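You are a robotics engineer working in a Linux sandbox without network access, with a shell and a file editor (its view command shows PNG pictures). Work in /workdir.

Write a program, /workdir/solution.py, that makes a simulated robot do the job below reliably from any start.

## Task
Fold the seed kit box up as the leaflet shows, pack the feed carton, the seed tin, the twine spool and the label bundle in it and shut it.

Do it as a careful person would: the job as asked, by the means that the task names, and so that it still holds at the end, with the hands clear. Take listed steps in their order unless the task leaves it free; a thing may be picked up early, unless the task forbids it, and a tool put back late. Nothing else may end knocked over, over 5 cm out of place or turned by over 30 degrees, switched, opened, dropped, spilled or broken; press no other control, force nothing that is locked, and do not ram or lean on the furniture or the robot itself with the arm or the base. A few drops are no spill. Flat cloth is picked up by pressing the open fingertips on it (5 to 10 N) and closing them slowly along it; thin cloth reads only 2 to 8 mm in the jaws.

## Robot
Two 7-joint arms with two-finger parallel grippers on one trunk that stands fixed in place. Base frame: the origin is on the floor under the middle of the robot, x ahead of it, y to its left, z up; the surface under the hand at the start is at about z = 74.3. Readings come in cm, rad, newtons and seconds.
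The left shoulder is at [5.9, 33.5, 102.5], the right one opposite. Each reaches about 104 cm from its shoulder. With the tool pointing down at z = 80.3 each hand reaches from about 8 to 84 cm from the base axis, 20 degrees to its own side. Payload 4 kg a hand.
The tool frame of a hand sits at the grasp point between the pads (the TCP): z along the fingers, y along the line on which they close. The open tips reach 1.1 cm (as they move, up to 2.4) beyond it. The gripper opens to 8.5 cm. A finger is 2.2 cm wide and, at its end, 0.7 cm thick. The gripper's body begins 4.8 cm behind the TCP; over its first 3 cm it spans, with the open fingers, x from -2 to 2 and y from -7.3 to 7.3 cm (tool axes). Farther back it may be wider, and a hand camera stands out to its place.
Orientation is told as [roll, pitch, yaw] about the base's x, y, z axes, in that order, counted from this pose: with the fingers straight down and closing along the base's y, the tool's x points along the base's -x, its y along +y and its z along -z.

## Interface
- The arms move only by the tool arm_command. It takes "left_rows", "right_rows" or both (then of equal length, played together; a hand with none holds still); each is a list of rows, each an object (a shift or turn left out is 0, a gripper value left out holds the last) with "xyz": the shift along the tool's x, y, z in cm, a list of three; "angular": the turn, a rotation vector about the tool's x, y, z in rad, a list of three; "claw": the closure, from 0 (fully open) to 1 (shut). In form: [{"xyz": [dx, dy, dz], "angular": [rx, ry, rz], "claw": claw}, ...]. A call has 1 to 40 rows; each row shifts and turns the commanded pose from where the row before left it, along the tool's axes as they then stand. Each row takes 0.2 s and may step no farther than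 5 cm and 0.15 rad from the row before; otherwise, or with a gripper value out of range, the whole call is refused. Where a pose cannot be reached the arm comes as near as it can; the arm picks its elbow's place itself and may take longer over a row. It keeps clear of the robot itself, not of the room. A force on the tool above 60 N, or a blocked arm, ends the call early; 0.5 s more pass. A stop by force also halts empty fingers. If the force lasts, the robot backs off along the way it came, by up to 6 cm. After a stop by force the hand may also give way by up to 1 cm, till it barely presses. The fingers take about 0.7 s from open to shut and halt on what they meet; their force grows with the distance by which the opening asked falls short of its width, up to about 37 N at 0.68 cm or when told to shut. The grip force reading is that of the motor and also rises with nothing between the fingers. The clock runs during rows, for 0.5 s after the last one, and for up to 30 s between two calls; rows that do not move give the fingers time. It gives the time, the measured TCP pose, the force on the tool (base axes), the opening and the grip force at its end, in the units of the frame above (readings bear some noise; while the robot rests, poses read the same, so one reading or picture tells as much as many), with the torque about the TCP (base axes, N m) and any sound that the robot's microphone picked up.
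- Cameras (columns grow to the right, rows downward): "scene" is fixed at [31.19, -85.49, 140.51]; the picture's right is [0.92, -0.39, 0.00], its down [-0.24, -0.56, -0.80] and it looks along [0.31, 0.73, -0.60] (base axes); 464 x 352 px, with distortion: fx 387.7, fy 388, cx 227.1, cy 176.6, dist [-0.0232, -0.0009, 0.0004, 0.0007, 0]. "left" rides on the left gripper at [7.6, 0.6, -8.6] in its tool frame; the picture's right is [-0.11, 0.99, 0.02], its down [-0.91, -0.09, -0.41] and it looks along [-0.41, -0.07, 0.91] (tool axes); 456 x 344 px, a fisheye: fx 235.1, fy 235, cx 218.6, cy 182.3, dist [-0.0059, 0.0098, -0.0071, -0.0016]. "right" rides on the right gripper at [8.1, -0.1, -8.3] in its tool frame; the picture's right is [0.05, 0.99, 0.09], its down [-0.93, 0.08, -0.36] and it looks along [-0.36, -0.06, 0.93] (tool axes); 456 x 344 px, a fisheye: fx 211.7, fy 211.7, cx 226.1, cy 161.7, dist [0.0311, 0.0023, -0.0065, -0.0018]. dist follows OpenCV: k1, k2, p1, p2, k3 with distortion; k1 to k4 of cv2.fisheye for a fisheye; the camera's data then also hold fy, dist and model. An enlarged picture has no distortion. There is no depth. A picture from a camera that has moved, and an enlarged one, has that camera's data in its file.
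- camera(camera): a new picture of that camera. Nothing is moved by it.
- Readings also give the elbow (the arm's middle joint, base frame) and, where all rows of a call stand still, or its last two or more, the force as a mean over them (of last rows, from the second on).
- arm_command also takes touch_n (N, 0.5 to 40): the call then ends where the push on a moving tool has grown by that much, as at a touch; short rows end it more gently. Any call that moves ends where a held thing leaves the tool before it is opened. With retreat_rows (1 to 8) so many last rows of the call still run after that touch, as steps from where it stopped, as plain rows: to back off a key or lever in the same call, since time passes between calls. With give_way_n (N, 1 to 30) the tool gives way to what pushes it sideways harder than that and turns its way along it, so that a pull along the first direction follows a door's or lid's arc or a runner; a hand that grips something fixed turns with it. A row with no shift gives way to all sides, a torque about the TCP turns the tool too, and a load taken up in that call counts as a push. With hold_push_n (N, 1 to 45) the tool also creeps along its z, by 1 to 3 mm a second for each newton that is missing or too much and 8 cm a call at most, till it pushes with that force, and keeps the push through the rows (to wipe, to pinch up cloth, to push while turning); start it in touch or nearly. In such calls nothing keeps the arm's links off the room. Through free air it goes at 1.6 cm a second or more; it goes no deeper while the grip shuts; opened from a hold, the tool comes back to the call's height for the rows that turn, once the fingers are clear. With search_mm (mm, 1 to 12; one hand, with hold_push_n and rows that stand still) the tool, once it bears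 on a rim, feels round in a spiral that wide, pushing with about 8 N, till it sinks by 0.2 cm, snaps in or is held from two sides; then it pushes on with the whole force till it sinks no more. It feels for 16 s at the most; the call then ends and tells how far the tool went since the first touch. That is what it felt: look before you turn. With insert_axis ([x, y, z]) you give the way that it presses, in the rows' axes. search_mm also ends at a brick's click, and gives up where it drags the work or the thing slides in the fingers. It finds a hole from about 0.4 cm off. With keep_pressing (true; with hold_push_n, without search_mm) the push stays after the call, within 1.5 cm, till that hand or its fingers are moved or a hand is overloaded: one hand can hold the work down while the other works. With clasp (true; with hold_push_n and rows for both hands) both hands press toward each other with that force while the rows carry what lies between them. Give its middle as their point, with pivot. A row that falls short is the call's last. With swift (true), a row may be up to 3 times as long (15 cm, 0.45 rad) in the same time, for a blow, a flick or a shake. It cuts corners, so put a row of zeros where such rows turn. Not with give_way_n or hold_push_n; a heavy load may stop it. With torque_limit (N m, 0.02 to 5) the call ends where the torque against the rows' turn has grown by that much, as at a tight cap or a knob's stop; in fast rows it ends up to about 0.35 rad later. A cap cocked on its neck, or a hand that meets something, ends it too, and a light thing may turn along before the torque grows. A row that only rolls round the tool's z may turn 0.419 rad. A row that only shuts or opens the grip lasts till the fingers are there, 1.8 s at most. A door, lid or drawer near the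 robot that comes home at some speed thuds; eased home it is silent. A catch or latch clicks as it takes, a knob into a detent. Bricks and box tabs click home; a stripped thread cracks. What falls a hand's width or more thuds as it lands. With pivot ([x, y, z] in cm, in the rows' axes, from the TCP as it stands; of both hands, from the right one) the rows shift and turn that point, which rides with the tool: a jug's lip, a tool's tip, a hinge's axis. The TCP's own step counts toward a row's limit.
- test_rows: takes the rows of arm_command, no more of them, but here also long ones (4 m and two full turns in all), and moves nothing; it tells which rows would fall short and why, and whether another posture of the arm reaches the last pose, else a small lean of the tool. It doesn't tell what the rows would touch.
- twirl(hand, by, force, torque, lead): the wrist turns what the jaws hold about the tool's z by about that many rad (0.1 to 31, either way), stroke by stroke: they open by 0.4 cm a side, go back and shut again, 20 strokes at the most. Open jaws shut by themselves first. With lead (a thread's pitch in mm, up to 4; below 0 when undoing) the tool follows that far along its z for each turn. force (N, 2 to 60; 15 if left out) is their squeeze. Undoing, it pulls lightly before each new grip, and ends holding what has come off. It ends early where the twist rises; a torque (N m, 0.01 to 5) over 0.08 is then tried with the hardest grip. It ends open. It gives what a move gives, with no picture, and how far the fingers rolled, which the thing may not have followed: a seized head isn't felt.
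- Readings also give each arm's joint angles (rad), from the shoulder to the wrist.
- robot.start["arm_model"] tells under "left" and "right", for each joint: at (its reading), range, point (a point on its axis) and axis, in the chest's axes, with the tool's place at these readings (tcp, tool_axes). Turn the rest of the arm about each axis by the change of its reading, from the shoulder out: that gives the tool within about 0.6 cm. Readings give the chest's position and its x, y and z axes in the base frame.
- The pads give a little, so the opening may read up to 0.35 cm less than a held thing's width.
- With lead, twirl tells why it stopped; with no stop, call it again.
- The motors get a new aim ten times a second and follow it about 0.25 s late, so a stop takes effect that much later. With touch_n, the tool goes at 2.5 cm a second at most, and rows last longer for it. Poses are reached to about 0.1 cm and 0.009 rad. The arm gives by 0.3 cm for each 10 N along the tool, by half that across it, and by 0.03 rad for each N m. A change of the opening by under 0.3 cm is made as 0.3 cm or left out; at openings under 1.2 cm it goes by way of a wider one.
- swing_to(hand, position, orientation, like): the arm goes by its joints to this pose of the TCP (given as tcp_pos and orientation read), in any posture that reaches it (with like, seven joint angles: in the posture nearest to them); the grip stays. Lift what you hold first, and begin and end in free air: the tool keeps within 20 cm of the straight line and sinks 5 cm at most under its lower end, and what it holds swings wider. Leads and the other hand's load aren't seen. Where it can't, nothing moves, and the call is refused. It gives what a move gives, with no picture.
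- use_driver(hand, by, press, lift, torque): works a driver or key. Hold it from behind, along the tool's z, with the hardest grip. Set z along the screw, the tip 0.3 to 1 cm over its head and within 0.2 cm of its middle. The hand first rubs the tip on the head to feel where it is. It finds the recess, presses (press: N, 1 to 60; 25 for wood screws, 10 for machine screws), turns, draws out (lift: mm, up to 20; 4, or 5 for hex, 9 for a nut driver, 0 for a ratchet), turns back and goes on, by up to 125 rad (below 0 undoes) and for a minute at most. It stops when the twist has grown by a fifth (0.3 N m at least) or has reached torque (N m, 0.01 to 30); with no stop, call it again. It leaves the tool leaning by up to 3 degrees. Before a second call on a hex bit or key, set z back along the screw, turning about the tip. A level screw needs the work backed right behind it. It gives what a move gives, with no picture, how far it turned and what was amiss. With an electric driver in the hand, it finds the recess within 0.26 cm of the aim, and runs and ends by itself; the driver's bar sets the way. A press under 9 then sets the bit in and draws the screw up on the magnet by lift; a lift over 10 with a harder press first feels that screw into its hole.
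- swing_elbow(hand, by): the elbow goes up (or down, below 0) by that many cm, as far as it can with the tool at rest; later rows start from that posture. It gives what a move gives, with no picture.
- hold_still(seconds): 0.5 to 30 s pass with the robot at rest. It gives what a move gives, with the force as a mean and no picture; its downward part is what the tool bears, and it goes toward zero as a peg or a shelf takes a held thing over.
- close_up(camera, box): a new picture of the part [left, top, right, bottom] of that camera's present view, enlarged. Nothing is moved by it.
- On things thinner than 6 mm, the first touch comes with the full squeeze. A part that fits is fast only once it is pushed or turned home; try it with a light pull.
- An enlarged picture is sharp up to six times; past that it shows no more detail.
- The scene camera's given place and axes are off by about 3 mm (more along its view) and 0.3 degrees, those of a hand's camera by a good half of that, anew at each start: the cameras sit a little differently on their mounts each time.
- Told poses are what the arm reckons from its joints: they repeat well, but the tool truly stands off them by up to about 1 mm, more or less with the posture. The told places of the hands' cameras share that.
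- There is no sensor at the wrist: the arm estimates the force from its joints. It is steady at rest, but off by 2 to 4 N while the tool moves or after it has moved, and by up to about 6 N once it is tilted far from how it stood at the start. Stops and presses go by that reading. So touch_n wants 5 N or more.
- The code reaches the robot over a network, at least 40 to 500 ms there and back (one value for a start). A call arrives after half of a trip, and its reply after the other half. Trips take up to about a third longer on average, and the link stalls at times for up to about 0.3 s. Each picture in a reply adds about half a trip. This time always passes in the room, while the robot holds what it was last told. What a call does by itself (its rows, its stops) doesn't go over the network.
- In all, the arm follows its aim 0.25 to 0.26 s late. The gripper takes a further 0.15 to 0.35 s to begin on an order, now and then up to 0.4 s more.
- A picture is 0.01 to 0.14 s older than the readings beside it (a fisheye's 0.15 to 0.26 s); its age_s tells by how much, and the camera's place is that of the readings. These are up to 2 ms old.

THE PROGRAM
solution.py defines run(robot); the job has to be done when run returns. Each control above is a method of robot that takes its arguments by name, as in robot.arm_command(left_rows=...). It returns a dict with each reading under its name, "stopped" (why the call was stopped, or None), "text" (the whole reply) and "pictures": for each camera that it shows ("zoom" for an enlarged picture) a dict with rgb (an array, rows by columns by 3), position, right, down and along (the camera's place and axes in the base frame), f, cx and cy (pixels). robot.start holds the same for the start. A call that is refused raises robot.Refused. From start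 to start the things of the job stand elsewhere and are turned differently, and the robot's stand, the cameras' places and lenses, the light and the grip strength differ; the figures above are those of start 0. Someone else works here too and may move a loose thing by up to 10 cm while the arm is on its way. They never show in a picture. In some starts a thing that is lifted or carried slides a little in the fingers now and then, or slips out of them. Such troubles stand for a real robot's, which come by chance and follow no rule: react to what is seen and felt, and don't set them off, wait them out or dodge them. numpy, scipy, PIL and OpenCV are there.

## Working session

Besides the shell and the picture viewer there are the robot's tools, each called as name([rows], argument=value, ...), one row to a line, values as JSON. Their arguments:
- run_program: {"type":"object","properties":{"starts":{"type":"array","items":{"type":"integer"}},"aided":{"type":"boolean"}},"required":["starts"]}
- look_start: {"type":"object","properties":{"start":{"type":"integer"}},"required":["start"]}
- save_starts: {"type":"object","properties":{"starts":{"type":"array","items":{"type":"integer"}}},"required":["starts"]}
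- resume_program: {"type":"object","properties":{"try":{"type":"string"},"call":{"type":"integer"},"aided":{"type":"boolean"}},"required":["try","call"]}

Start 0 reads:
time_s: 0.0
left_tcp_pos: [51.34, 17.67, 102.28]
left_orientation: [0.0, 0.0, 0.0]
left_contact_force: [0.0, 0.0, 0.0]
left_torque: [0.0, 0.0, 0.0]
left_grip_width: 8.51
left_grasp_force: 0.1
left_joint angles: [-0.12, 0.529, -0.745, 1.37, 0.356, 1.379, 2.519]
left_elbow: [26.61, 36.18, 139.01]
right_tcp_pos: [54.66, -30.75, 98.89]
right_orientation: [-0.002, 0.0, 0.0]
right_contact_force: [0.0, 0.0, 0.0]
right_torque: [0.0, 0.0, 0.0]
right_grip_width: 8.51
right_grasp_force: 0.2
right_joint angles: [-0.559, 0.735, -1.152, 1.408, 0.668, 1.422, 2.552]
right_elbow: [29.11, -48.5, 134.12]
chest position: [-0.01, -0.0, 102.47]
chest axes: [[1.0, 0.0002, 0.0], [-0.0002, 1.0, 0.0], [0.0, 0.0, 1.0]]
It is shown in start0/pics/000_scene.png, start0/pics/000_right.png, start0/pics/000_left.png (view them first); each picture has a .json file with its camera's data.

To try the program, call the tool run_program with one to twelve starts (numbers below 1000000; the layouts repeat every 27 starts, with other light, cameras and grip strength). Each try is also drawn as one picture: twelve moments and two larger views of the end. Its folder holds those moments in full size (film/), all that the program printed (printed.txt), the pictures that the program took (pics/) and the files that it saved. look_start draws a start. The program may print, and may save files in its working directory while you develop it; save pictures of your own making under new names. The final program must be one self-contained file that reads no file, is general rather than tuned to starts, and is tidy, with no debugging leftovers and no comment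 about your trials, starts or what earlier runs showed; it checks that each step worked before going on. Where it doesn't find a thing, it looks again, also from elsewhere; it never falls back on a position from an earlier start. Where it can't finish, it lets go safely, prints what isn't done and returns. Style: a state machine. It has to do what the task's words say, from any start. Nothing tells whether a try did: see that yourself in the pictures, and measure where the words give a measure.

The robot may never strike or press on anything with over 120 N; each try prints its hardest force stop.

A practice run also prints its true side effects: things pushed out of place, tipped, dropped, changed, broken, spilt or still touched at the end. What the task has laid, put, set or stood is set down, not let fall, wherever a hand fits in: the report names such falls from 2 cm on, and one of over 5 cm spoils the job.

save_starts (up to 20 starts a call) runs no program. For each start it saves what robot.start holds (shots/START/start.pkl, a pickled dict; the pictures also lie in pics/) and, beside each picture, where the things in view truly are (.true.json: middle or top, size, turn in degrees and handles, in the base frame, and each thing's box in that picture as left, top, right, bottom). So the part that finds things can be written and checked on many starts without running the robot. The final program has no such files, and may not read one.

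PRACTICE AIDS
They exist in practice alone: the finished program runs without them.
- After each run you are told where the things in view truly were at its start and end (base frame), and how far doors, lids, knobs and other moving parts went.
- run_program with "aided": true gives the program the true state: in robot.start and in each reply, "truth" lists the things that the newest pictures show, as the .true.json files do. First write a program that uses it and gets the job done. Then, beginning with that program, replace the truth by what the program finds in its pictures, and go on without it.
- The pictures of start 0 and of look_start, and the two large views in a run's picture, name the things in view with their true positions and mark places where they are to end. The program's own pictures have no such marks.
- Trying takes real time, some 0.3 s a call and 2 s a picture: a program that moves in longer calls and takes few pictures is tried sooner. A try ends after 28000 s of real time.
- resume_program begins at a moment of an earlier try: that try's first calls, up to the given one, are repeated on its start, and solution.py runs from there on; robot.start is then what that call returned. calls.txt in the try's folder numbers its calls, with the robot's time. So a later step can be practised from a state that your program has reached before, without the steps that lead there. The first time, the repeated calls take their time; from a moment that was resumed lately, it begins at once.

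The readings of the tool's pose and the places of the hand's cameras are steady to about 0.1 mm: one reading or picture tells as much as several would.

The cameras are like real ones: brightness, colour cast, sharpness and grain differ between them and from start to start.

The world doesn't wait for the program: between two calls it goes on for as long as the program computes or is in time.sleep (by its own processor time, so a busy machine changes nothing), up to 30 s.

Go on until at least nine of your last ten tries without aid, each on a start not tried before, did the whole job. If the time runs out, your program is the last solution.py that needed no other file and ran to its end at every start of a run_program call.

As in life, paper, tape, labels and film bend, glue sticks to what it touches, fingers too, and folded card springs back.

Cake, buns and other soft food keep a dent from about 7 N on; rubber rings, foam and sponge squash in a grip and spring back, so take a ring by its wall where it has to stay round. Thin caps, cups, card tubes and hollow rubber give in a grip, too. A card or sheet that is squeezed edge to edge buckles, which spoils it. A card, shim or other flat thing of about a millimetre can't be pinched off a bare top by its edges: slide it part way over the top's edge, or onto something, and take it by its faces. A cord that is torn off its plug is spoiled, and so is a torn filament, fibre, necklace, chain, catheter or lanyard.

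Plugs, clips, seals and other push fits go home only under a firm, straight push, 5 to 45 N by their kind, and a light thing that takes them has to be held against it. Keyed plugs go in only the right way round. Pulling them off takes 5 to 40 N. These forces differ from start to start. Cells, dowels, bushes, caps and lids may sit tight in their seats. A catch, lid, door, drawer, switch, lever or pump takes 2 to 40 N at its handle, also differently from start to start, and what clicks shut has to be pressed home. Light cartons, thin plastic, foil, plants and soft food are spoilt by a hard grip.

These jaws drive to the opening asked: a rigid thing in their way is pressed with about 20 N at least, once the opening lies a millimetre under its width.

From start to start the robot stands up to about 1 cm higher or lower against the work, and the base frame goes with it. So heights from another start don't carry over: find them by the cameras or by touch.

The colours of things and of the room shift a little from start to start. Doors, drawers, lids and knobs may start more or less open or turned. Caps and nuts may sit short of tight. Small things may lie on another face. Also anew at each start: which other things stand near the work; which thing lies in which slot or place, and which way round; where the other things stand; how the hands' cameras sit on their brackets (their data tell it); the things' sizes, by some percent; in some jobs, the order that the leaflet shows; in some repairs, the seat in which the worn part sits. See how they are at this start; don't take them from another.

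```bash
cd /workdir; ls -laR . | head -50; cat start0/pics/*.json; nproc; free -g; python3 -V
```

```text
.:
total 16
drwxr-xr-x  4 agent agent 4096 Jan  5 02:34 .
drwxr-xr-x 22 root  root  4096 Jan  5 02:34 ..
drwxr-xr-x  2 agent agent 4096 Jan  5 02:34 pics
drwxr-xr-x  3 agent agent 4096 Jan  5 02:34 start0

./pics:
total 8
drwxr-xr-x 2 agent agent 4096 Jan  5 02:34 .
drwxr-xr-x 4 agent agent 4096 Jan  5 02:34 ..

./start0:
total 12
drwxr-xr-x 3 agent agent 4096 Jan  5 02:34 .
drwxr-xr-x 4 agent agent 4096 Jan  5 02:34 ..
drwxr-xr-x 2 agent agent 4096 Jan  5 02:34 pics

./start0/pics:
total 808
drwxr-xr-x 2 agent agent   4096 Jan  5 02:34 .
drwxr-xr-x 3 agent agent   4096 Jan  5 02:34 ..
-rw-r--r-- 1 agent agent    275 Jan  1  1970 000_left.json
-rw-r--r-- 1 agent agent 262220 Jan  1  1970 000_left.png
-rw-r--r-- 1 agent agent    274 Jan  1  1970 000_right.json
-rw-r--r-- 1 agent agent 252970 Jan  1  1970 000_right.png
-rw-r--r-- 1 agent agent    276 Jan  1  1970 000_scene.json
-rw-r--r-- 1 agent agent 285825 Jan  1  1970 000_scene.png
{"position": [43.75, 18.29, 111.0], "right": [0.1083, 0.9938, -0.0247], "down": [0.9066, -0.0885, 0.4125], "along": [0.4078, -0.0671, -0.9106], "f": 235.1, "cx": 218.6, "cy": 182.3, "fy": 235.0, "dist": [-0.0059, 0.0098, -0.0071, -0.0016], "model": "fisheye", "age_s": 0.216}{"position": [46.58, -30.86, 107.1], "right": [-0.0551, 0.9945, -0.0888], "down": [0.9303, 0.0834, 0.357], "along": [0.3624, -0.0629, -0.9299], "f": 211.7, "cx": 226.1, "cy": 161.7, "fy": 211.7, "dist": [0.0311, 0.0023, -0.0065, -0.0018], "model": "fisheye", "age_s": 0.178}{"position": [31.19, -85.49, 140.51], "right": [0.9196, -0.3928, 0.0], "down": [-0.2376, -0.5561, -0.7965], "along": [0.3129, 0.7324, -0.6047], "f": 387.7, "cx": 227.1, "cy": 176.6, "fy": 388.0, "dist":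 [-0.0232, -0.0009, 0.0004, 0.0007, 0], "model": "radial", "age_s": 0.089}2
               total        used        free      shared  buff/cache   available
Mem:               3           0           3           0           0           3
Swap:              0           0           0
Python 3.13.15
```

View /workdir/start0/pics/000_scene.png

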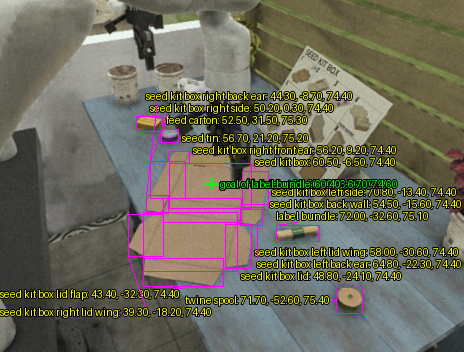

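View /workdir/start0/pics/000_right.png

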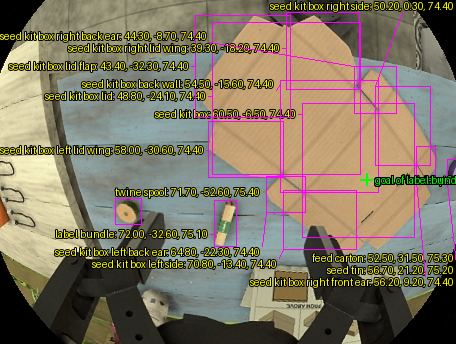

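View /workdir/start0/pics/000_left.png

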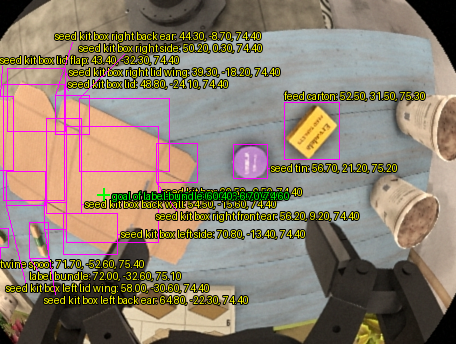

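save_starts(starts=[0,1,2,3,4,5,6,7,8,9,10,11,12,13,14,15,16,17,18,19])

```text
shots/0: start.pkl, pics/000_scene.true.json, pics/000_right.true.json, pics/000_left.true.json
shots/1: start.pkl, pics/000_scene.true.json, pics/000_right.true.json, pics/000_left.true.json
shots/2: start.pkl, pics/000_scene.true.json, pics/000_right.true.json, pics/000_left.true.json
shots/3: start.pkl, pics/000_scene.true.json, pics/000_right.true.json, pics/000_left.true.json
shots/4: start.pkl, pics/000_scene.true.json, pics/000_right.true.json, pics/000_left.true.json
shots/5: start.pkl, pics/000_scene.true.json, pics/000_right.true.json, pics/000_left.true.json
shots/6: start.pkl, pics/000_scene.true.json, pics/000_right.true.json, pics/000_left.true.json
shots/7: start.pkl, pics/000_scene.true.json, pics/000_right.true.json, pics/000_left.true.json
shots/8: start.pkl, pics/000_scene.true.json, pics/000_right.true.json, pics/000_left.true.json
shots/9: start.pkl, pics/000_scene.true.json, pics/000_right.true.json, pics/000_left.true.json
shots/10: start.pkl, pics/000_scene.true.json, pics/000_right.true.json, pics/000_left.true.json
shots/11: start.pkl, pics/000_scene.true.json, pics/000_right.true.json, pics/000_left.true.json
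shots/12: start.pkl, pics/000_scene.true.json, pics/000_right.true.json, pics/000_left.true.json
shots/13: start.pkl, pics/000_scene.true.json, pics/000_right.true.json, pics/000_left.true.json
shots/14: start.pkl, pics/000_scene.true.json, pics/000_right.true.json, pics/000_left.true.json
shots/15: start.pkl, pics/000_scene.true.json, pics/000_right.true.json, pics/000_left.true.json
shots/16: start.pkl, pics/000_scene.true.json, pics/000_right.true.json, pics/000_left.true.json
shots/17: start.pkl, pics/000_scene.true.json, pics/000_right.true.json, pics/000_left.true.json
shots/18: start.pkl, pics/000_scene.true.json, pics/000_right.true.json, pics/000_left.true.json
shots/19: start.pkl, pics/000_scene.true.json, pics/000_right.true.json, pics/000_left.true.json
```

```bash
cd /workdir; ls shots/0 shots/0/pics; cat shots/0/pics/000_scene.true.json; python3 -c "
import pickle
d=pickle.load(open('shots/0/start.pkl','rb'))
for k,v in d.items():
    if k=='pictures':
        for c,p in v.items(): print(c,{a:(b if a!='rgb' else b.shape) for a,b in p.items()})
    else: print(k,v)
"; pip list 2>/dev/null
```

```text
shots/0:
pics
start.pkl

shots/0/pics:
000_left.json
000_left.png
000_left.true.json
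000_right.json
000_right.png
000_right.true.json
000_scene.json
000_scene.png
000_scene.true.json
{"time_s": 0.0, "things": [{"name": "seed kit box", "centre": [60.5, -6.5, 74.4], "size": [19.3, 16.3, 0.3], "yaw": 146.0, "tilt": 0, "foot_top_z": [74.3, 74.6], "box": [169, 163, 251, 208]}, {"name": "feed carton", "centre": [52.5, 31.5, 75.3], "size": [7.3, 4.7, 2.0], "yaw": -43.0, "tilt": 0, "foot_top_z": [74.3, 76.3], "box": [136, 116, 162, 131]}, {"name": "seed kit box inside", "top": [60.4, -6.7, 74.6], "size": [16.6, 12.6], "yaw": 146.0}, {"name": "seed tin", "centre": [56.7, 21.2, 75.2], "size": [5.5, 5.5, 1.9], "yaw": 175.0, "tilt": 0, "foot_top_z": [74.3, 76.2], "box": [161, 129, 178, 142]}, {"name": "twine spool", "centre": [71.7, -52.6, 75.4], "size": [4.6, 4.6, 2.2], "yaw": 172.0, "tilt": 0, "foot_top_z": [74.3, 76.4], "box": [336, 287, 362, 313]}, {"name": "label bundle", "centre": [72.0, -32.6, 75.1], "size": [9.9, 1.8, 1.6], "yaw": -11.0, "tilt": 0, "foot_top_z": [74.3, 75.9], "box": [276, 225, 319, 241]}, {"name": "seed kit box left lid wing", "centre": [58.0, -30.6, 74.4], "handles": [[58.7, -32.6, 74.4]], "moves": "turns", "axis": [-0.55, -0.83, 0.0], "pivot": [56.5, -29.2, 74.4], "now": 0.0, "shut_open": [90.0, 0.0], "box": [225, 224, 251, 268]}, {"name": "seed kit box lid", "centre": [48.8, -24.1, 74.4], "moves": "turns", "axis": [-0.83, 0.55, 0.0], "pivot": [53.0, -17.8, 74.4], "now": 0.0, "shut_open": [90.0, 0.0], "box": [143, 212, 237, 271]}, {"name": "seed kit box lid flap", "centre": [43.4, -32.3, 74.4], "handles": [[42.5, -33.6, 74.4]], "moves": "turns", "axis": [-0.83, 0.55, 0.0], "pivot": [44.6, -30.5, 74.4], "now": 0.0, "shut_open": [90.0, 0.0], "box": [143, 258, 223, 286]}, {"name": "seed kit box left back ear", "centre": [64.8, -22.3, 74.4], "handles":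 [[62.7, -23.6, 74.4]], "moves": "turns", "axis": [-0.83, 0.55, 0.0], "pivot": [66.5, -19.9, 74.4], "now": 0.0, "shut_open": [90.0, 0.0], "box": [240, 207, 262, 225]}, {"name": "seed kit box back wall", "centre": [54.5, -15.6, 74.4], "moves": "turns", "axis": [-0.83, 0.55, 0.0], "pivot": [56.0, -13.3, 74.4], "now": -0.0, "shut_open": [90.0, 0.0], "box": [163, 198, 241, 222]}, {"name": "seed kit box right front ear", "centre": [56.2, 9.2, 74.4], "handles": [[57.8, 10.9, 74.4]], "moves": "turns", "axis": [0.83, -0.55, 0.0], "pivot": [54.5, 6.8, 74.4], "now": -0.0, "shut_open": [90.0, 0.0], "box": [169, 151, 189, 163]}, {"name": "seed kit box right lid wing", "centre": [39.3, -18.2, 74.4], "handles": [[37.2, -18.3, 74.4]], "moves": "turns", "axis": [0.55, 0.83, 0.0], "pivot": [41.1, -19.1, 74.4], "now": 0.0, "shut_open": [90.0, 0.0], "box": [128, 214, 163, 256]}, {"name": "seed kit box right side", "centre": [50.2, 0.3, 74.4], "moves": "turns", "axis": [0.55, 0.83, 0.0], "pivot": [52.5, -1.2, 74.4], "now": 0.0, "shut_open": [90.0, 0.0], "box": [150, 161, 185, 198]}, {"name": "seed kit box left side", "centre": [70.8, -13.4, 74.4], "moves": "turns", "axis": [-0.55, -0.83, 0.0], "pivot": [68.5, -11.9, 74.4], "now": 0.0, "shut_open": [90.0, 0.0], "box": [242, 171, 268, 209]}, {"name": "seed kit box right back ear", "centre": [44.3, -8.7, 74.4], "handles": [[43.4, -10.8, 74.4]], "moves": "turns", "axis": [-0.83, 0.55, 0.0], "pivot": [45.9, -6.2, 74.4], "now": 0.0, "shut_open": [90.0, 0.0], "box": [146, 195, 168, 213]}]}stopped None
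text time_s: 0.0
left_tcp_pos: [51.34, 17.67, 102.28]
left_orientation: [0.0, 0.0, 0.0]
left_contact_force: [0.0, 0.0, 0.0]
left_torque: [0.0, 0.0, 0.0]
left_grip_width: 8.51
left_grasp_force: 0.1
left_joint angles: [-0.12, 0.529, -0.745, 1.37, 0.356, 1.379, 2.519]
left_elbow: [26.61, 36.18, 139.01]
right_tcp_pos: [54.66, -30.75, 98.89]
right_orientation: [-0.002, 0.0, 0.0]
right_contact_force: [0.0, 0.0, 0.0]
right_torque: [0.0, 0.0, 0.0]
right_grip_width: 8.51
right_grasp_force: 0.2
right_joint angles: [-0.559, 0.735, -1.152, 1.408, 0.668, 1.422, 2.552]
right_elbow: [29.11, -48.5, 134.12]
chest position: [-0.01, -0.0, 102.47]
chest axes: [[1.0, 0.0002, 0.0], [-0.0002, 1.0, 0.0], [0.0, 0.0, 1.0]]
time_s 0.0
left_tcp_pos [51.34, 17.67, 102.28]
left_orientation [0.0, 0.0, 0.0]
left_contact_force [0.0, 0.0, 0.0]
left_torque [0.0, 0.0, 0.0]
left_grip_width 8.51
left_grasp_force 0.1
left_joint angles [-0.12, 0.529, -0.745, 1.37, 0.356, 1.379, 2.519]
left_elbow [26.61, 36.18, 139.01]
right_tcp_pos [54.66, -30.75, 98.89]
right_orientation [-0.002, 0.0, 0.0]
right_contact_force [0.0, 0.0, 0.0]
right_torque [0.0, 0.0, 0.0]
right_grip_width 8.51
right_grasp_force 0.2
right_joint angles [-0.559, 0.735, -1.152, 1.408, 0.668, 1.422, 2.552]
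right_elbow [29.11, -48.5, 134.12]
chest position [-0.01, -0.0, 102.47]
chest axes [[1.0, 0.0002, 0.0], [-0.0002, 1.0, 0.0], [0.0, 0.0, 1.0]]
scene {'position': array([ 31.19, -85.49, 140.51]), 'right': array([ 0.9196, -0.3928,  0.    ]), 'down': array([-0.2376, -0.5561, -0.7965]), 'along': array([ 0.3129,  0.7324, -0.6047]), 'f': 387.7, 'cx': 227.1, 'cy': 176.6, 'fy': 388.0, 'dist': array([-0.0232, -0.0009,  0.0004,  0.0007,  0.    ]), 'model': 'radial', 'age_s': 0.089, 'rgb': (352, 464, 3)}
right {'position': array([ 46.58, -30.86, 107.1 ]), 'right': array([-0.0551,  0.9945, -0.0888]), 'down': array([0.9303, 0.0834, 0.357 ]), 'along': array([ 0.3624, -0.0629, -0.9299]), 'f': 211.7, 'cx': 226.1, 'cy': 161.7, 'fy': 211.7, 'dist': array([ 0.0311,  0.0023, -0.0065, -0.0018]), 'model': 'fisheye', 'age_s': 0.178, 'rgb': (344, 456, 3)}
left {'position': array([ 43.75,  18.29, 111.  ]), 'right': array([ 0.1083,  0.9938, -0.0247]), 'down': array([ 0.9066, -0.0885,  0.4125]), 'along': array([ 0.4078, -0.0671, -0.9106]), 'f': 235.1, 'cx': 218.6, 'cy': 182.3, 'fy': 235.0, 'dist': array([-0.0059,  0.0098, -0.0071, -0.0016]), 'model': 'fisheye', 'age_s': 0.216, 'rgb': (344, 456, 3)}
arm_model {'left': {'at': [-0.1199, 0.52936, -0.74491, 1.36956, 0.35675, 1.37916, 2.51868], 'range': [[-3.05433, 3.05433], [-2.19911, 2.19911], [-3.05433, 3.05433], [0.03491, 2.53073], [-3.05433, 3.05433], [-2.04204, 2.04204], [-3.05433, 3.05433]], 'point': [[6.0, 33.0, -12.84], [5.94, 33.53, 0.0], [16.41, 35.44, 18.16], [26.64, 36.2, 36.53], [42.94, 23.74, 32.77], [51.37, 17.66, 30.74], [51.35, 17.66, 14.0]], 'axis': [[0.0, 0.0, -1.0], [-0.1196, 0.9928, 0.0], [0.5014, 0.0604, 0.8631], [0.4931, 0.7998, -0.3424], [0.7969, -0.5731, -0.1912], [0.5839, 0.8118, 0.0004], [-0.0003, 0.0007, -1.0]], 'slides': [False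, False, False, False, False, False, False], 'tcp': [51.35, 17.67, -0.21], 'tool_axes': [[-1.0, 0.0007, 0.0003], [0.0007, 1.0, 0.0007], [-0.0003, 0.0007, -1.0]]}, 'right': {'at': [-0.55781, 0.73391, -1.15192, 1.40848, 0.66864, 1.42227, 2.55237], 'range': [[-3.05433, 3.05433], [-2.19911, 2.19911], [-3.05433, 3.05433], [0.03491, 2.53073], [-3.05433, 3.05433], [-2.04204, 2.04204], [-3.05433, 3.05433]], 'point': [[6.0, -33.0, -12.84], [5.72, -33.46, 0.0], [17.33, -41.46, 15.62], [29.06, -48.47, 31.63], [45.96, -36.56, 28.92], [54.66, -30.72, 27.35], [54.65, -30.73, 10.6]], 'axis': [[0.0, 0.0, 1.0], [0.5293, 0.8484, 0.0], [-0.5683, 0.3545, -0.7426], [-0.3602, 0.7042, 0.6119], [-0.822, -0.5498, 0.1488], [-0.5561, 0.8311, -0.0015], [-0.0001, 0.0017, 1.0]], 'slides': [False, False, False, False, False, False, False], 'tcp': [54.65, -30.76, -3.6], 'tool_axes': [[-1.0, -0.0005, -0.0001], [-0.0005, 1.0, -0.0017], [0.0001, -0.0017, -1.0]]}}
```

```bash
cd /workdir; mkdir -p v; python3 -c "
from PIL import Image
for s in (0,1):
    W=Image.new('RGB',(1856,1408))
    for i,c in enumerate(['scene','right','left']):
        im=Image.open(f'shots/{s}/pics/000_{c}.png'); im=im.resize((im.width*2,im.height*2),Image.LANCZOS)
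        W.paste(im,((i%2)*928,(i//2)*704))
    W.save(f'v/s{s}.png')
W=Image.new('RGB',(464*4,352*5))
for s in range(20):
    W.paste(Image.open(f'shots/{s}/pics/000_scene.png'),((s%4)*464,(s//4)*352))
W.save('v/all.png')
"; python3 -c "import cv2,scipy,numpy;print(cv2.__version__,scipy.__version__,numpy.__version__)"; python3 -c "import matplotlib"; python3 -c "import mujoco"; which gcc
```

```text
4.12.0 1.16.1 2.3.5Traceback (most recent call last):
  File "<string>", line 1, in <module>
    import matplotlib
ModuleNotFoundError: No module named 'matplotlib'
which: no gcc in (/usr/local/sbin:/usr/local/bin:/usr/sbin:/usr/bin:/sbin:/bin)
```

View /workdir/v/s0.png

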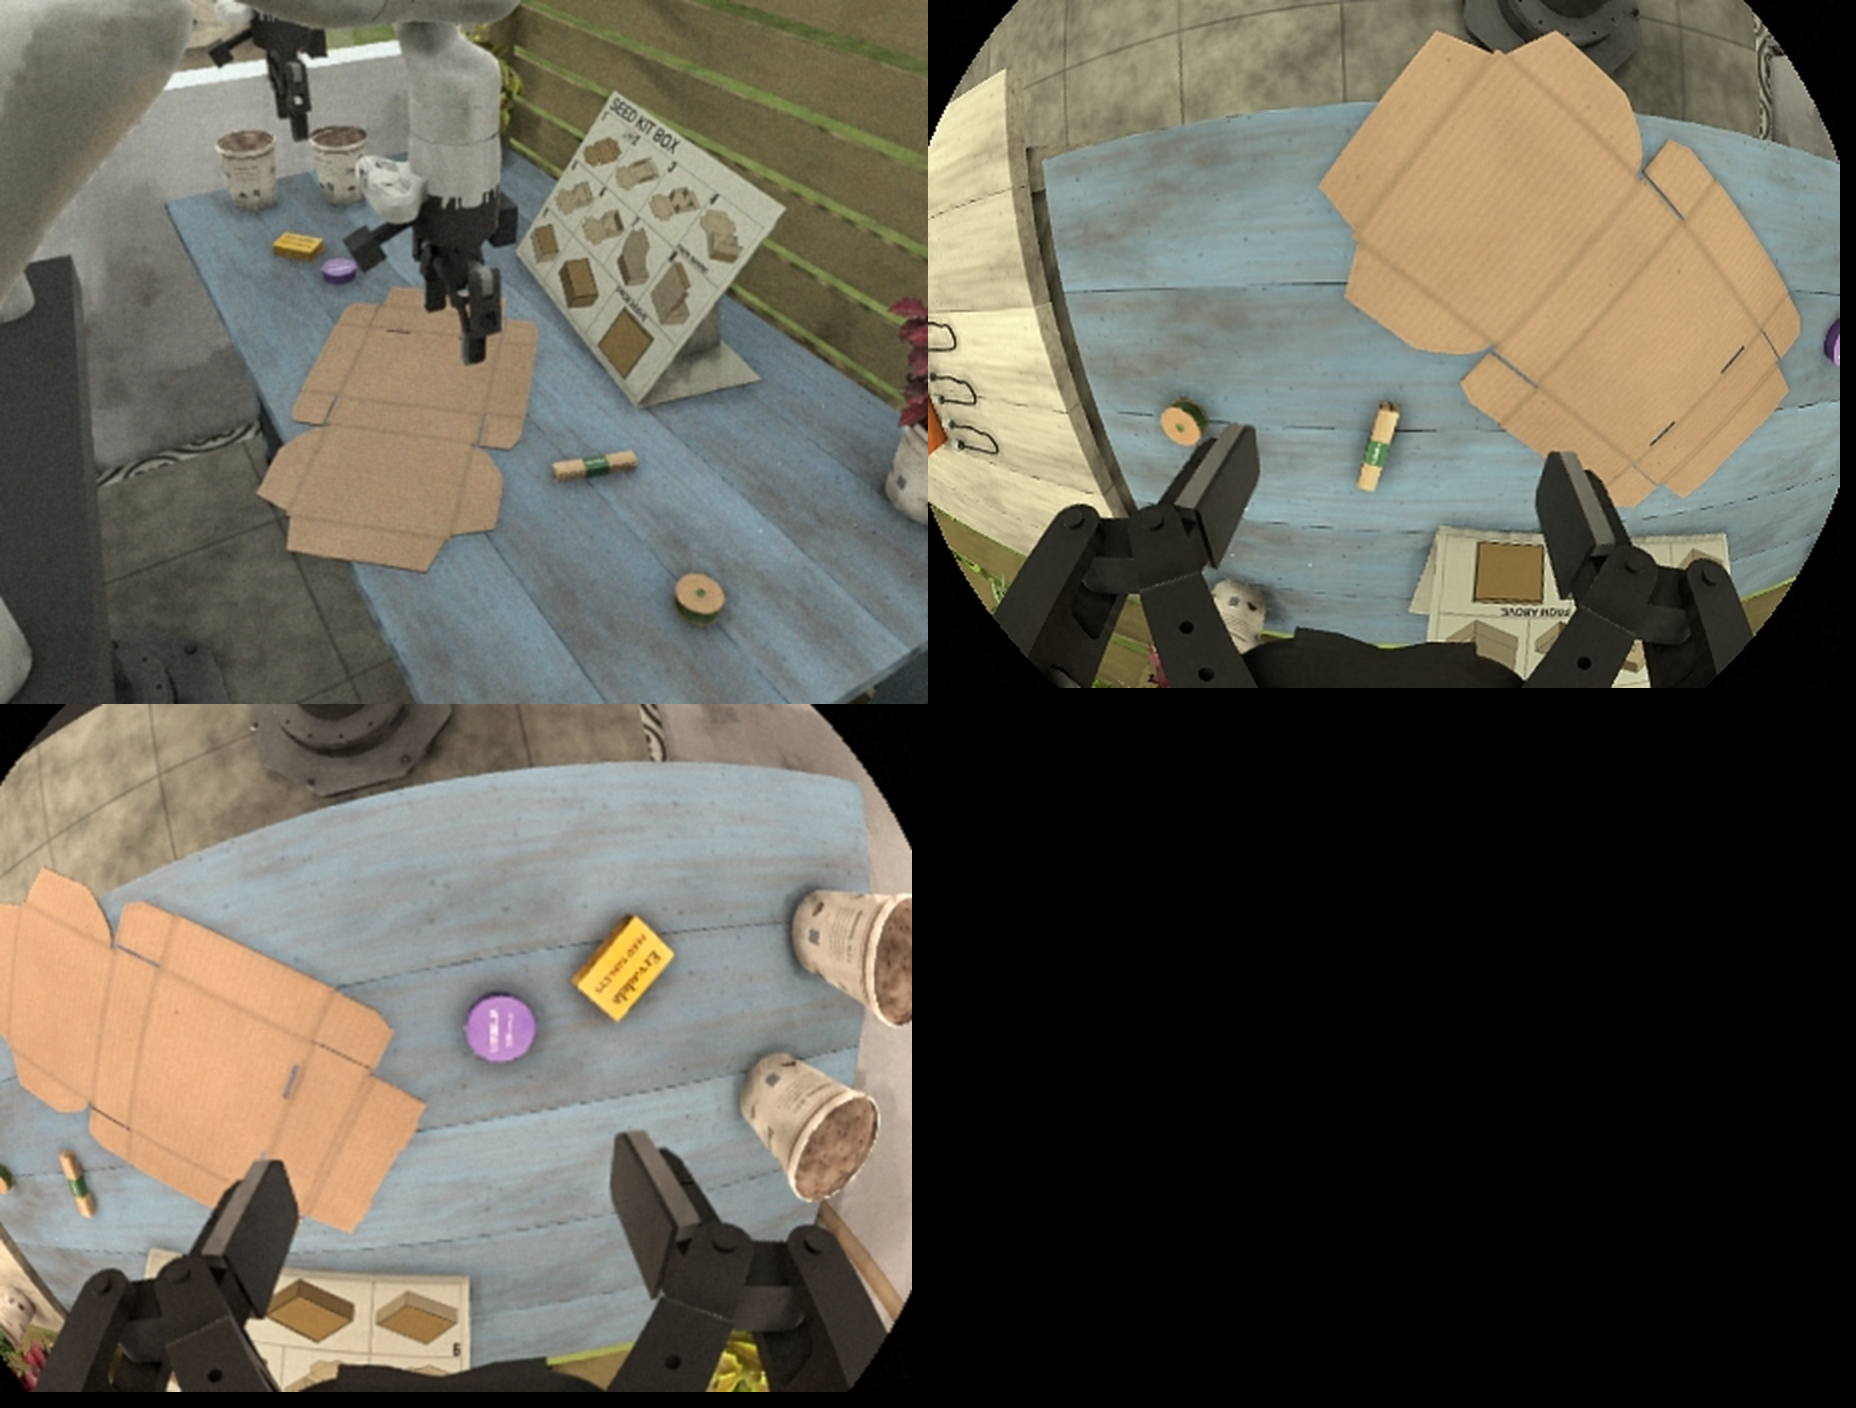

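View /workdir/v/all.png

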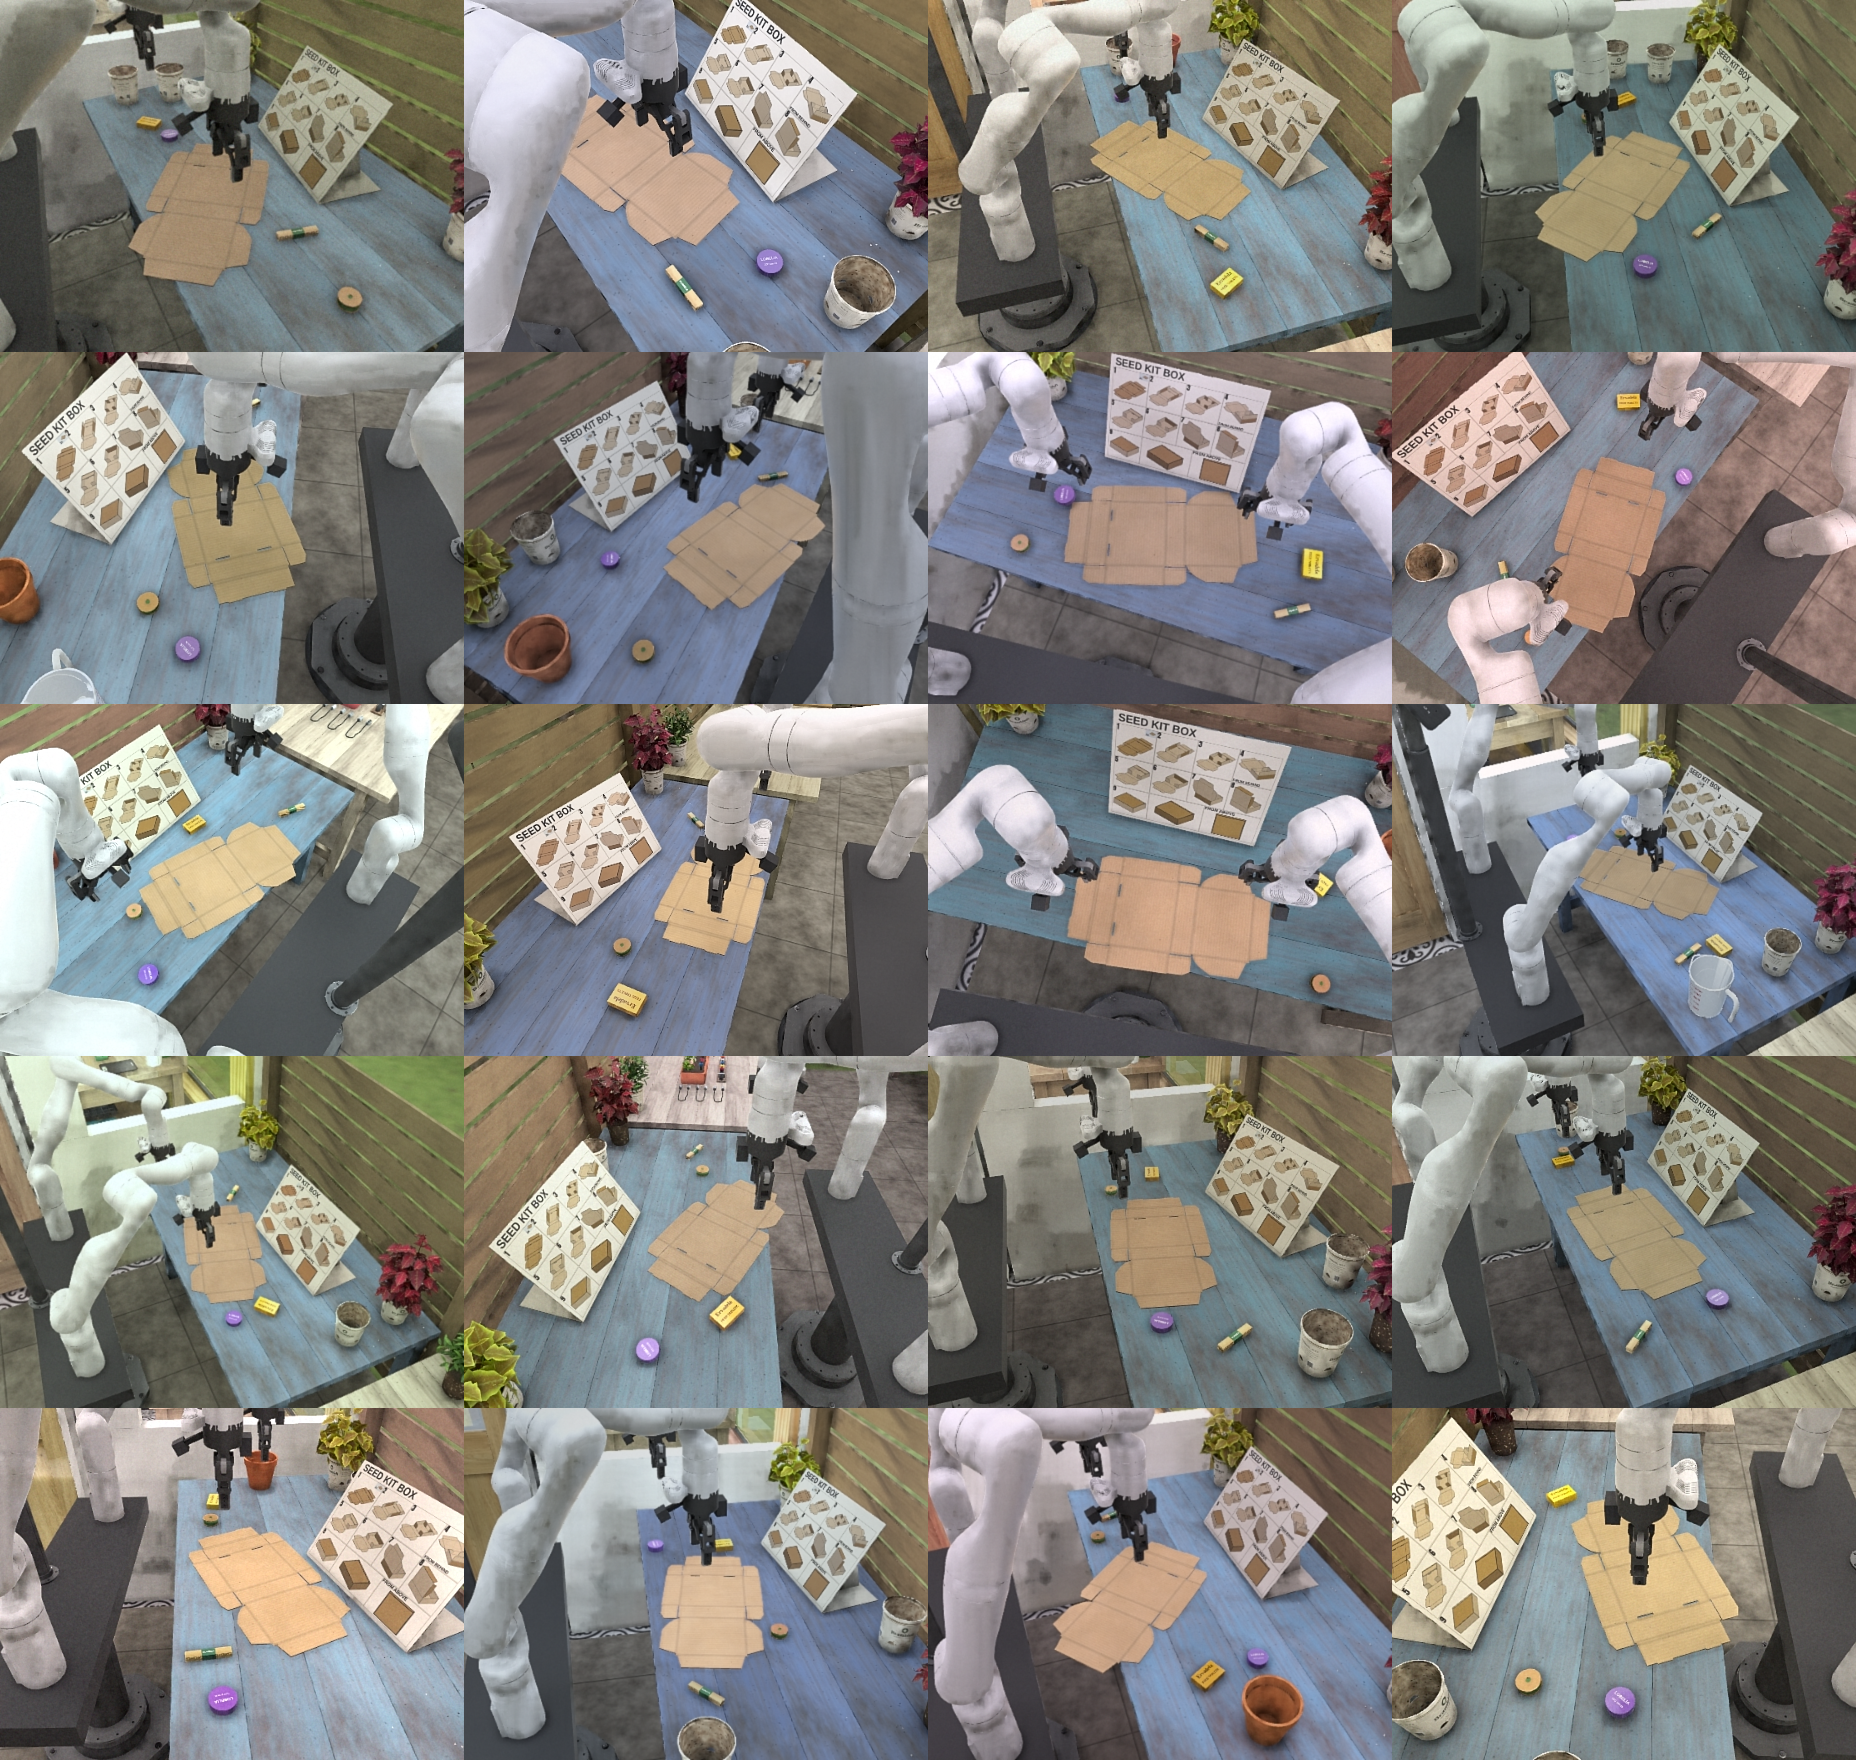

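```bash
cd /workdir; cat > solution.py <<'E'
from PIL import Image
import json
def run(robot):
    for t in robot.start['truth']['things'] if isinstance(robot.start['truth'],dict) else robot.start['truth']: print(t)
    boxes=[[175,0,365,150],[178,20,275,90],[265,30,362,100],[178,50,275,120],[260,60,357,135],[195,80,300,140]]
    for i,b in enumerate(boxes):
        r=robot.close_up(camera='scene',box=b)
        p=r['pictures']['zoom']
        print({k:v for k,v in p.items() if k!='rgb'},p['rgb'].shape)
        Image.fromarray(p['rgb']).save(f'leaf{i}.png')
    print(r['text'])
E
python3 - <<'E'
import json
for s in range(20):
    T={}
    for c in ('scene','left','right'):
        for t in json.load(open(f'/workdir/shots/{s}/pics/000_{c}.true.json'))['things']: T[t['name']]=t
    print(s,[(n[:5],T[n]['centre'][:2],T[n]['size'],T[n]['yaw']) for n in ('seed kit box','feed carton','seed tin','twine spool','label bundle') if n in T], T['seed kit box']['foot_top_z'])
    if s==0: print(list(T))
E
```

```text
0 [('seed ', [60.5, -6.5], [19.3, 16.3, 0.3], 146.0), ('feed ', [52.5, 31.5], [7.3, 4.7, 2.0], -43.0), ('seed ', [56.7, 21.2], [5.5, 5.5, 1.9], 175.0), ('twine', [71.7, -52.6], [4.6, 4.6, 2.2], 172.0), ('label', [72.0, -32.6], [9.9, 1.8, 1.6], -11.0)] [74.3, 74.6]
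['seed kit box', 'feed carton', 'seed kit box inside', 'seed tin', 'twine spool', 'label bundle', 'seed kit box left lid wing', 'seed kit box lid', 'seed kit box lid flap', 'seed kit box left back ear', 'seed kit box back wall', 'seed kit box right front ear', 'seed kit box right lid wing', 'seed kit box right side', 'seed kit box left side', 'seed kit box right back ear']
1 [('seed ', [56.3, 8.7], [19.3, 16.3, 0.3], -173.0), ('feed ', [58.1, 37.9], [7.6, 4.8, 1.9], 33.0), ('seed ', [61.1, -38.5], [5.4, 5.4, 1.9], -33.0), ('twine', [45.7, 38.2], [4.8, 4.8, 2.2], -115.0), ('label', [44.4, -30.8], [10.2, 1.9, 1.8], -94.0)] [74.3, 74.6]
2 [('seed ', [49.1, -6.0], [19.3, 16.3, 0.3], -146.0), ('feed ', [55.2, -58.7], [7.1, 4.5, 2.0], 29.0), ('seed ', [46.5, 29.5], [5.6, 5.6, 2.0], -4.0), ('twine', [67.2, 30.6], [4.7, 4.7, 2.1], 44.0), ('label', [56.3, -43.8], [10.5, 2.0, 1.8], 122.0)] [73.8, 74.1]
3 [('seed ', [60.1, -9.2], [19.3, 16.3, 0.3], 137.0), ('feed ', [67.7, 28.9], [7.9, 5.0, 2.0], 22.0), ('seed ', [56.1, -43.8], [5.8, 5.8, 2.0], -30.0), ('twine', [53.4, 20.6], [4.6, 4.6, 2.1], 114.0), ('label', [75.3, -34.7], [10.1, 1.9, 1.7], -149.0)] [74.9, 75.2]
4 [('seed ', [52.9, -1.0], [19.3, 16.3, 0.3], -159.0), ('feed ', [61.7, -39.9], [7.7, 4.9, 2.1], -141.0), ('seed ', [59.7, 31.7], [5.1, 5.1, 2.0], -40.0), ('twine', [70.4, 22.2], [4.8, 4.8, 1.9], -143.0), ('label', [54.3, -52.1], [10.6, 2.0, 1.6], -135.0)] [73.7, 74.0]
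5 [('seed ', [41.1, 0.3], [19.3, 16.3, 0.3], 166.0), ('feed ', [62.7, -40.5], [7.7, 4.9, 2.1], 142.0), ('seed ', [67.9, 22.8], [5.0, 5.0, 1.9], 131.0), ('twine', [44.6, 38.9], [4.9, 4.9, 2.1], 125.0), ('label', [44.1, -34.9], [10.4, 1.9, 1.6], 47.0)] [74.8, 75.1]
6 [('seed ', [52.1, -2.1], [19.3, 16.3, 0.3], -169.0), ('feed ', [53.5, -50.4], [7.7, 4.9, 1.8], -178.0), ('seed ', [58.5, 21.1], [5.8, 5.8, 2.0], 11.0), ('twine', [41.5, 28.2], [4.8, 4.8, 2.0], -4.0), ('label', [39.7, -46.5], [9.4, 1.7, 1.7], 116.0)] [74.5, 74.8]
7 [('seed ', [51.8, -6.9], [19.3, 16.3, 0.3], 20.0), ('feed ', [70.8, -41.9], [7.3, 4.7, 2.0], -141.0), ('seed ', [41.6, -32.0], [5.2, 5.2, 2.0], 163.0), ('twine', [49.4, 34.9], [4.3, 4.3, 2.0], 5.0), ('label', [66.7, 26.6], [10.7, 2.0, 1.6], -37.0)] [73.5, 73.8]
8 [('seed ', [47.1, -4.7], [19.3, 16.3, 0.3], 161.0), ('feed ', [65.8, -20.2], [7.1, 4.5, 2.0], -101.0), ('seed ', [39.6, 27.4], [5.5, 5.5, 1.8], 150.0), ('twine', [57.0, 16.6], [4.7, 4.7, 2.0], -100.0), ('label', [42.3, -47.8], [10.5, 2.0, 1.6], -116.0)] [73.8, 74.1]
9 [('seed ', [58.1, -5.0], [19.3, 16.3, 0.3], 178.0), ('feed ', [69.4, 33.7], [7.9, 5.0, 2.1], -6.0), ('seed ', [57.1, -56.3], [5.4, 5.4, 1.9], 136.0), ('twine', [77.1, 20.3], [4.7, 4.7, 2.0], -133.0), ('label', [74.9, -44.2], [10.8, 2.0, 1.6], 136.0)] [73.3, 73.6]
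10 [('seed ', [44.6, -1.2], [19.3, 16.3, 0.3], -178.0), ('feed ', [61.1, -45.2], [7.5, 4.8, 2.0], 59.0), ('seed ', [67.4, 31.7], [5.2, 5.2, 1.8], -73.0), ('twine', [34.4, -48.5], [4.5, 4.5, 2.2], 79.0), ('label', [49.1, 25.9], [9.5, 1.8, 1.6], -4.0)] [73.2, 73.5]
11 [('seed ', [56.3, 3.1], [19.3, 16.3, 0.3], -142.0), ('feed ', [65.6, -42.3], [7.5, 4.8, 2.1], 97.0), ('seed ', [45.3, 32.3], [5.5, 5.5, 1.8], -161.0), ('twine', [64.9, 27.8], [4.9, 4.9, 1.9], 109.0), ('label', [55.1, -40.5], [10.7, 2.0, 1.6], -164.0)] [73.2, 73.5]
12 [('seed ', [65.5, 4.6], [19.3, 16.3, 0.3], 165.0), ('feed ', [67.0, -35.1], [7.7, 4.9, 2.0], 129.0), ('seed ', [54.4, -35.3], [5.6, 5.6, 1.9], -40.0), ('twine', [59.0, 31.4], [4.3, 4.3, 2.2], 104.0), ('label', [80.5, 28.4], [10.5, 2.0, 1.7], 45.0)] [74.9, 75.2]
13 [('seed ', [54.6, -5.1], [19.3, 16.3, 0.3], 148.0), ('feed ', [49.8, 19.5], [8.0, 5.1, 2.1], -133.0), ('seed ', [69.0, 30.1], [5.6, 5.6, 1.8], -47.0), ('twine', [57.8, -40.8], [4.9, 4.9, 2.2], -77.0), ('label', [61.4, -54.4], [10.4, 1.9, 1.6], -123.0)] [74.9, 75.2]
14 [('seed ', [63.6, -3.4], [19.3, 16.3, 0.3], 170.0), ('feed ', [70.5, 32.0], [7.9, 5.0, 1.9], 78.0), ('seed ', [54.2, -41.7], [5.6, 5.6, 1.9], 147.0), ('twine', [53.5, 23.9], [4.3, 4.3, 2.0], -6.0), ('label', [69.7, -50.8], [10.2, 1.9, 1.6], 25.0)] [73.2, 73.5]
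15 [('seed ', [61.4, 1.1], [19.3, 16.3, 0.3], -173.0), ('feed ', [51.7, 41.1], [7.4, 4.7, 2.0], 5.0), ('seed ', [72.9, -38.9], [5.8, 5.8, 1.9], 15.0), ('twine', [53.7, 48.1], [4.4, 4.4, 2.0], -175.0), ('label', [49.6, -43.0], [9.5, 1.8, 1.7], 38.0)] [73.4, 73.7]
16 [('seed ', [51.9, 3.9], [19.3, 16.3, 0.3], -157.0), ('feed ', [41.0, 41.6], [7.9, 5.1, 2.0], 83.0), ('seed ', [43.3, -41.0], [5.7, 5.7, 1.8], -166.0), ('twine', [39.7, 28.5], [5.0, 5.0, 2.1], 23.0), ('label', [40.3, -28.9], [10.2, 1.9, 1.6], 8.0)] [73.2, 73.5]
17 [('seed ', [60.4, 3.7], [19.3, 16.3, 0.3], 163.0), ('feed ', [70.6, 27.3], [7.5, 4.8, 2.1], 174.0), ('seed ', [48.3, 33.0], [5.5, 5.5, 2.0], 90.0), ('twine', [72.2, -20.5], [4.6, 4.6, 1.9], 4.0), ('label', [47.0, -36.2], [9.4, 1.8, 1.6], 128.0)] [74.0, 74.3]
18 [('seed ', [52.8, 4.0], [19.3, 16.3, 0.3], 129.0), ('feed ', [55.2, -33.8], [7.3, 4.7, 1.9], 24.0), ('seed ', [69.2, -33.6], [5.3, 5.3, 2.0], -16.0), ('twine', [45.9, 30.8], [4.8, 4.8, 2.1], 64.0), ('label', [54.3, 42.1], [10.0, 1.9, 1.6], -166.0)] [74.9, 75.2]
19 [('seed ', [44.9, 9.8], [19.3, 16.3, 0.3], -158.0), ('feed ', [71.5, -19.7], [7.0, 4.4, 2.2], -141.0), ('seed ', [50.9, 39.5], [5.5, 5.5, 2.0], 141.0), ('twine', [68.6, 36.3], [4.8, 4.8, 1.9], -26.0), ('label', [48.1, -35.1], [10.9, 2.0, 1.7], -97.0)] [74.1, 74.4]
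```

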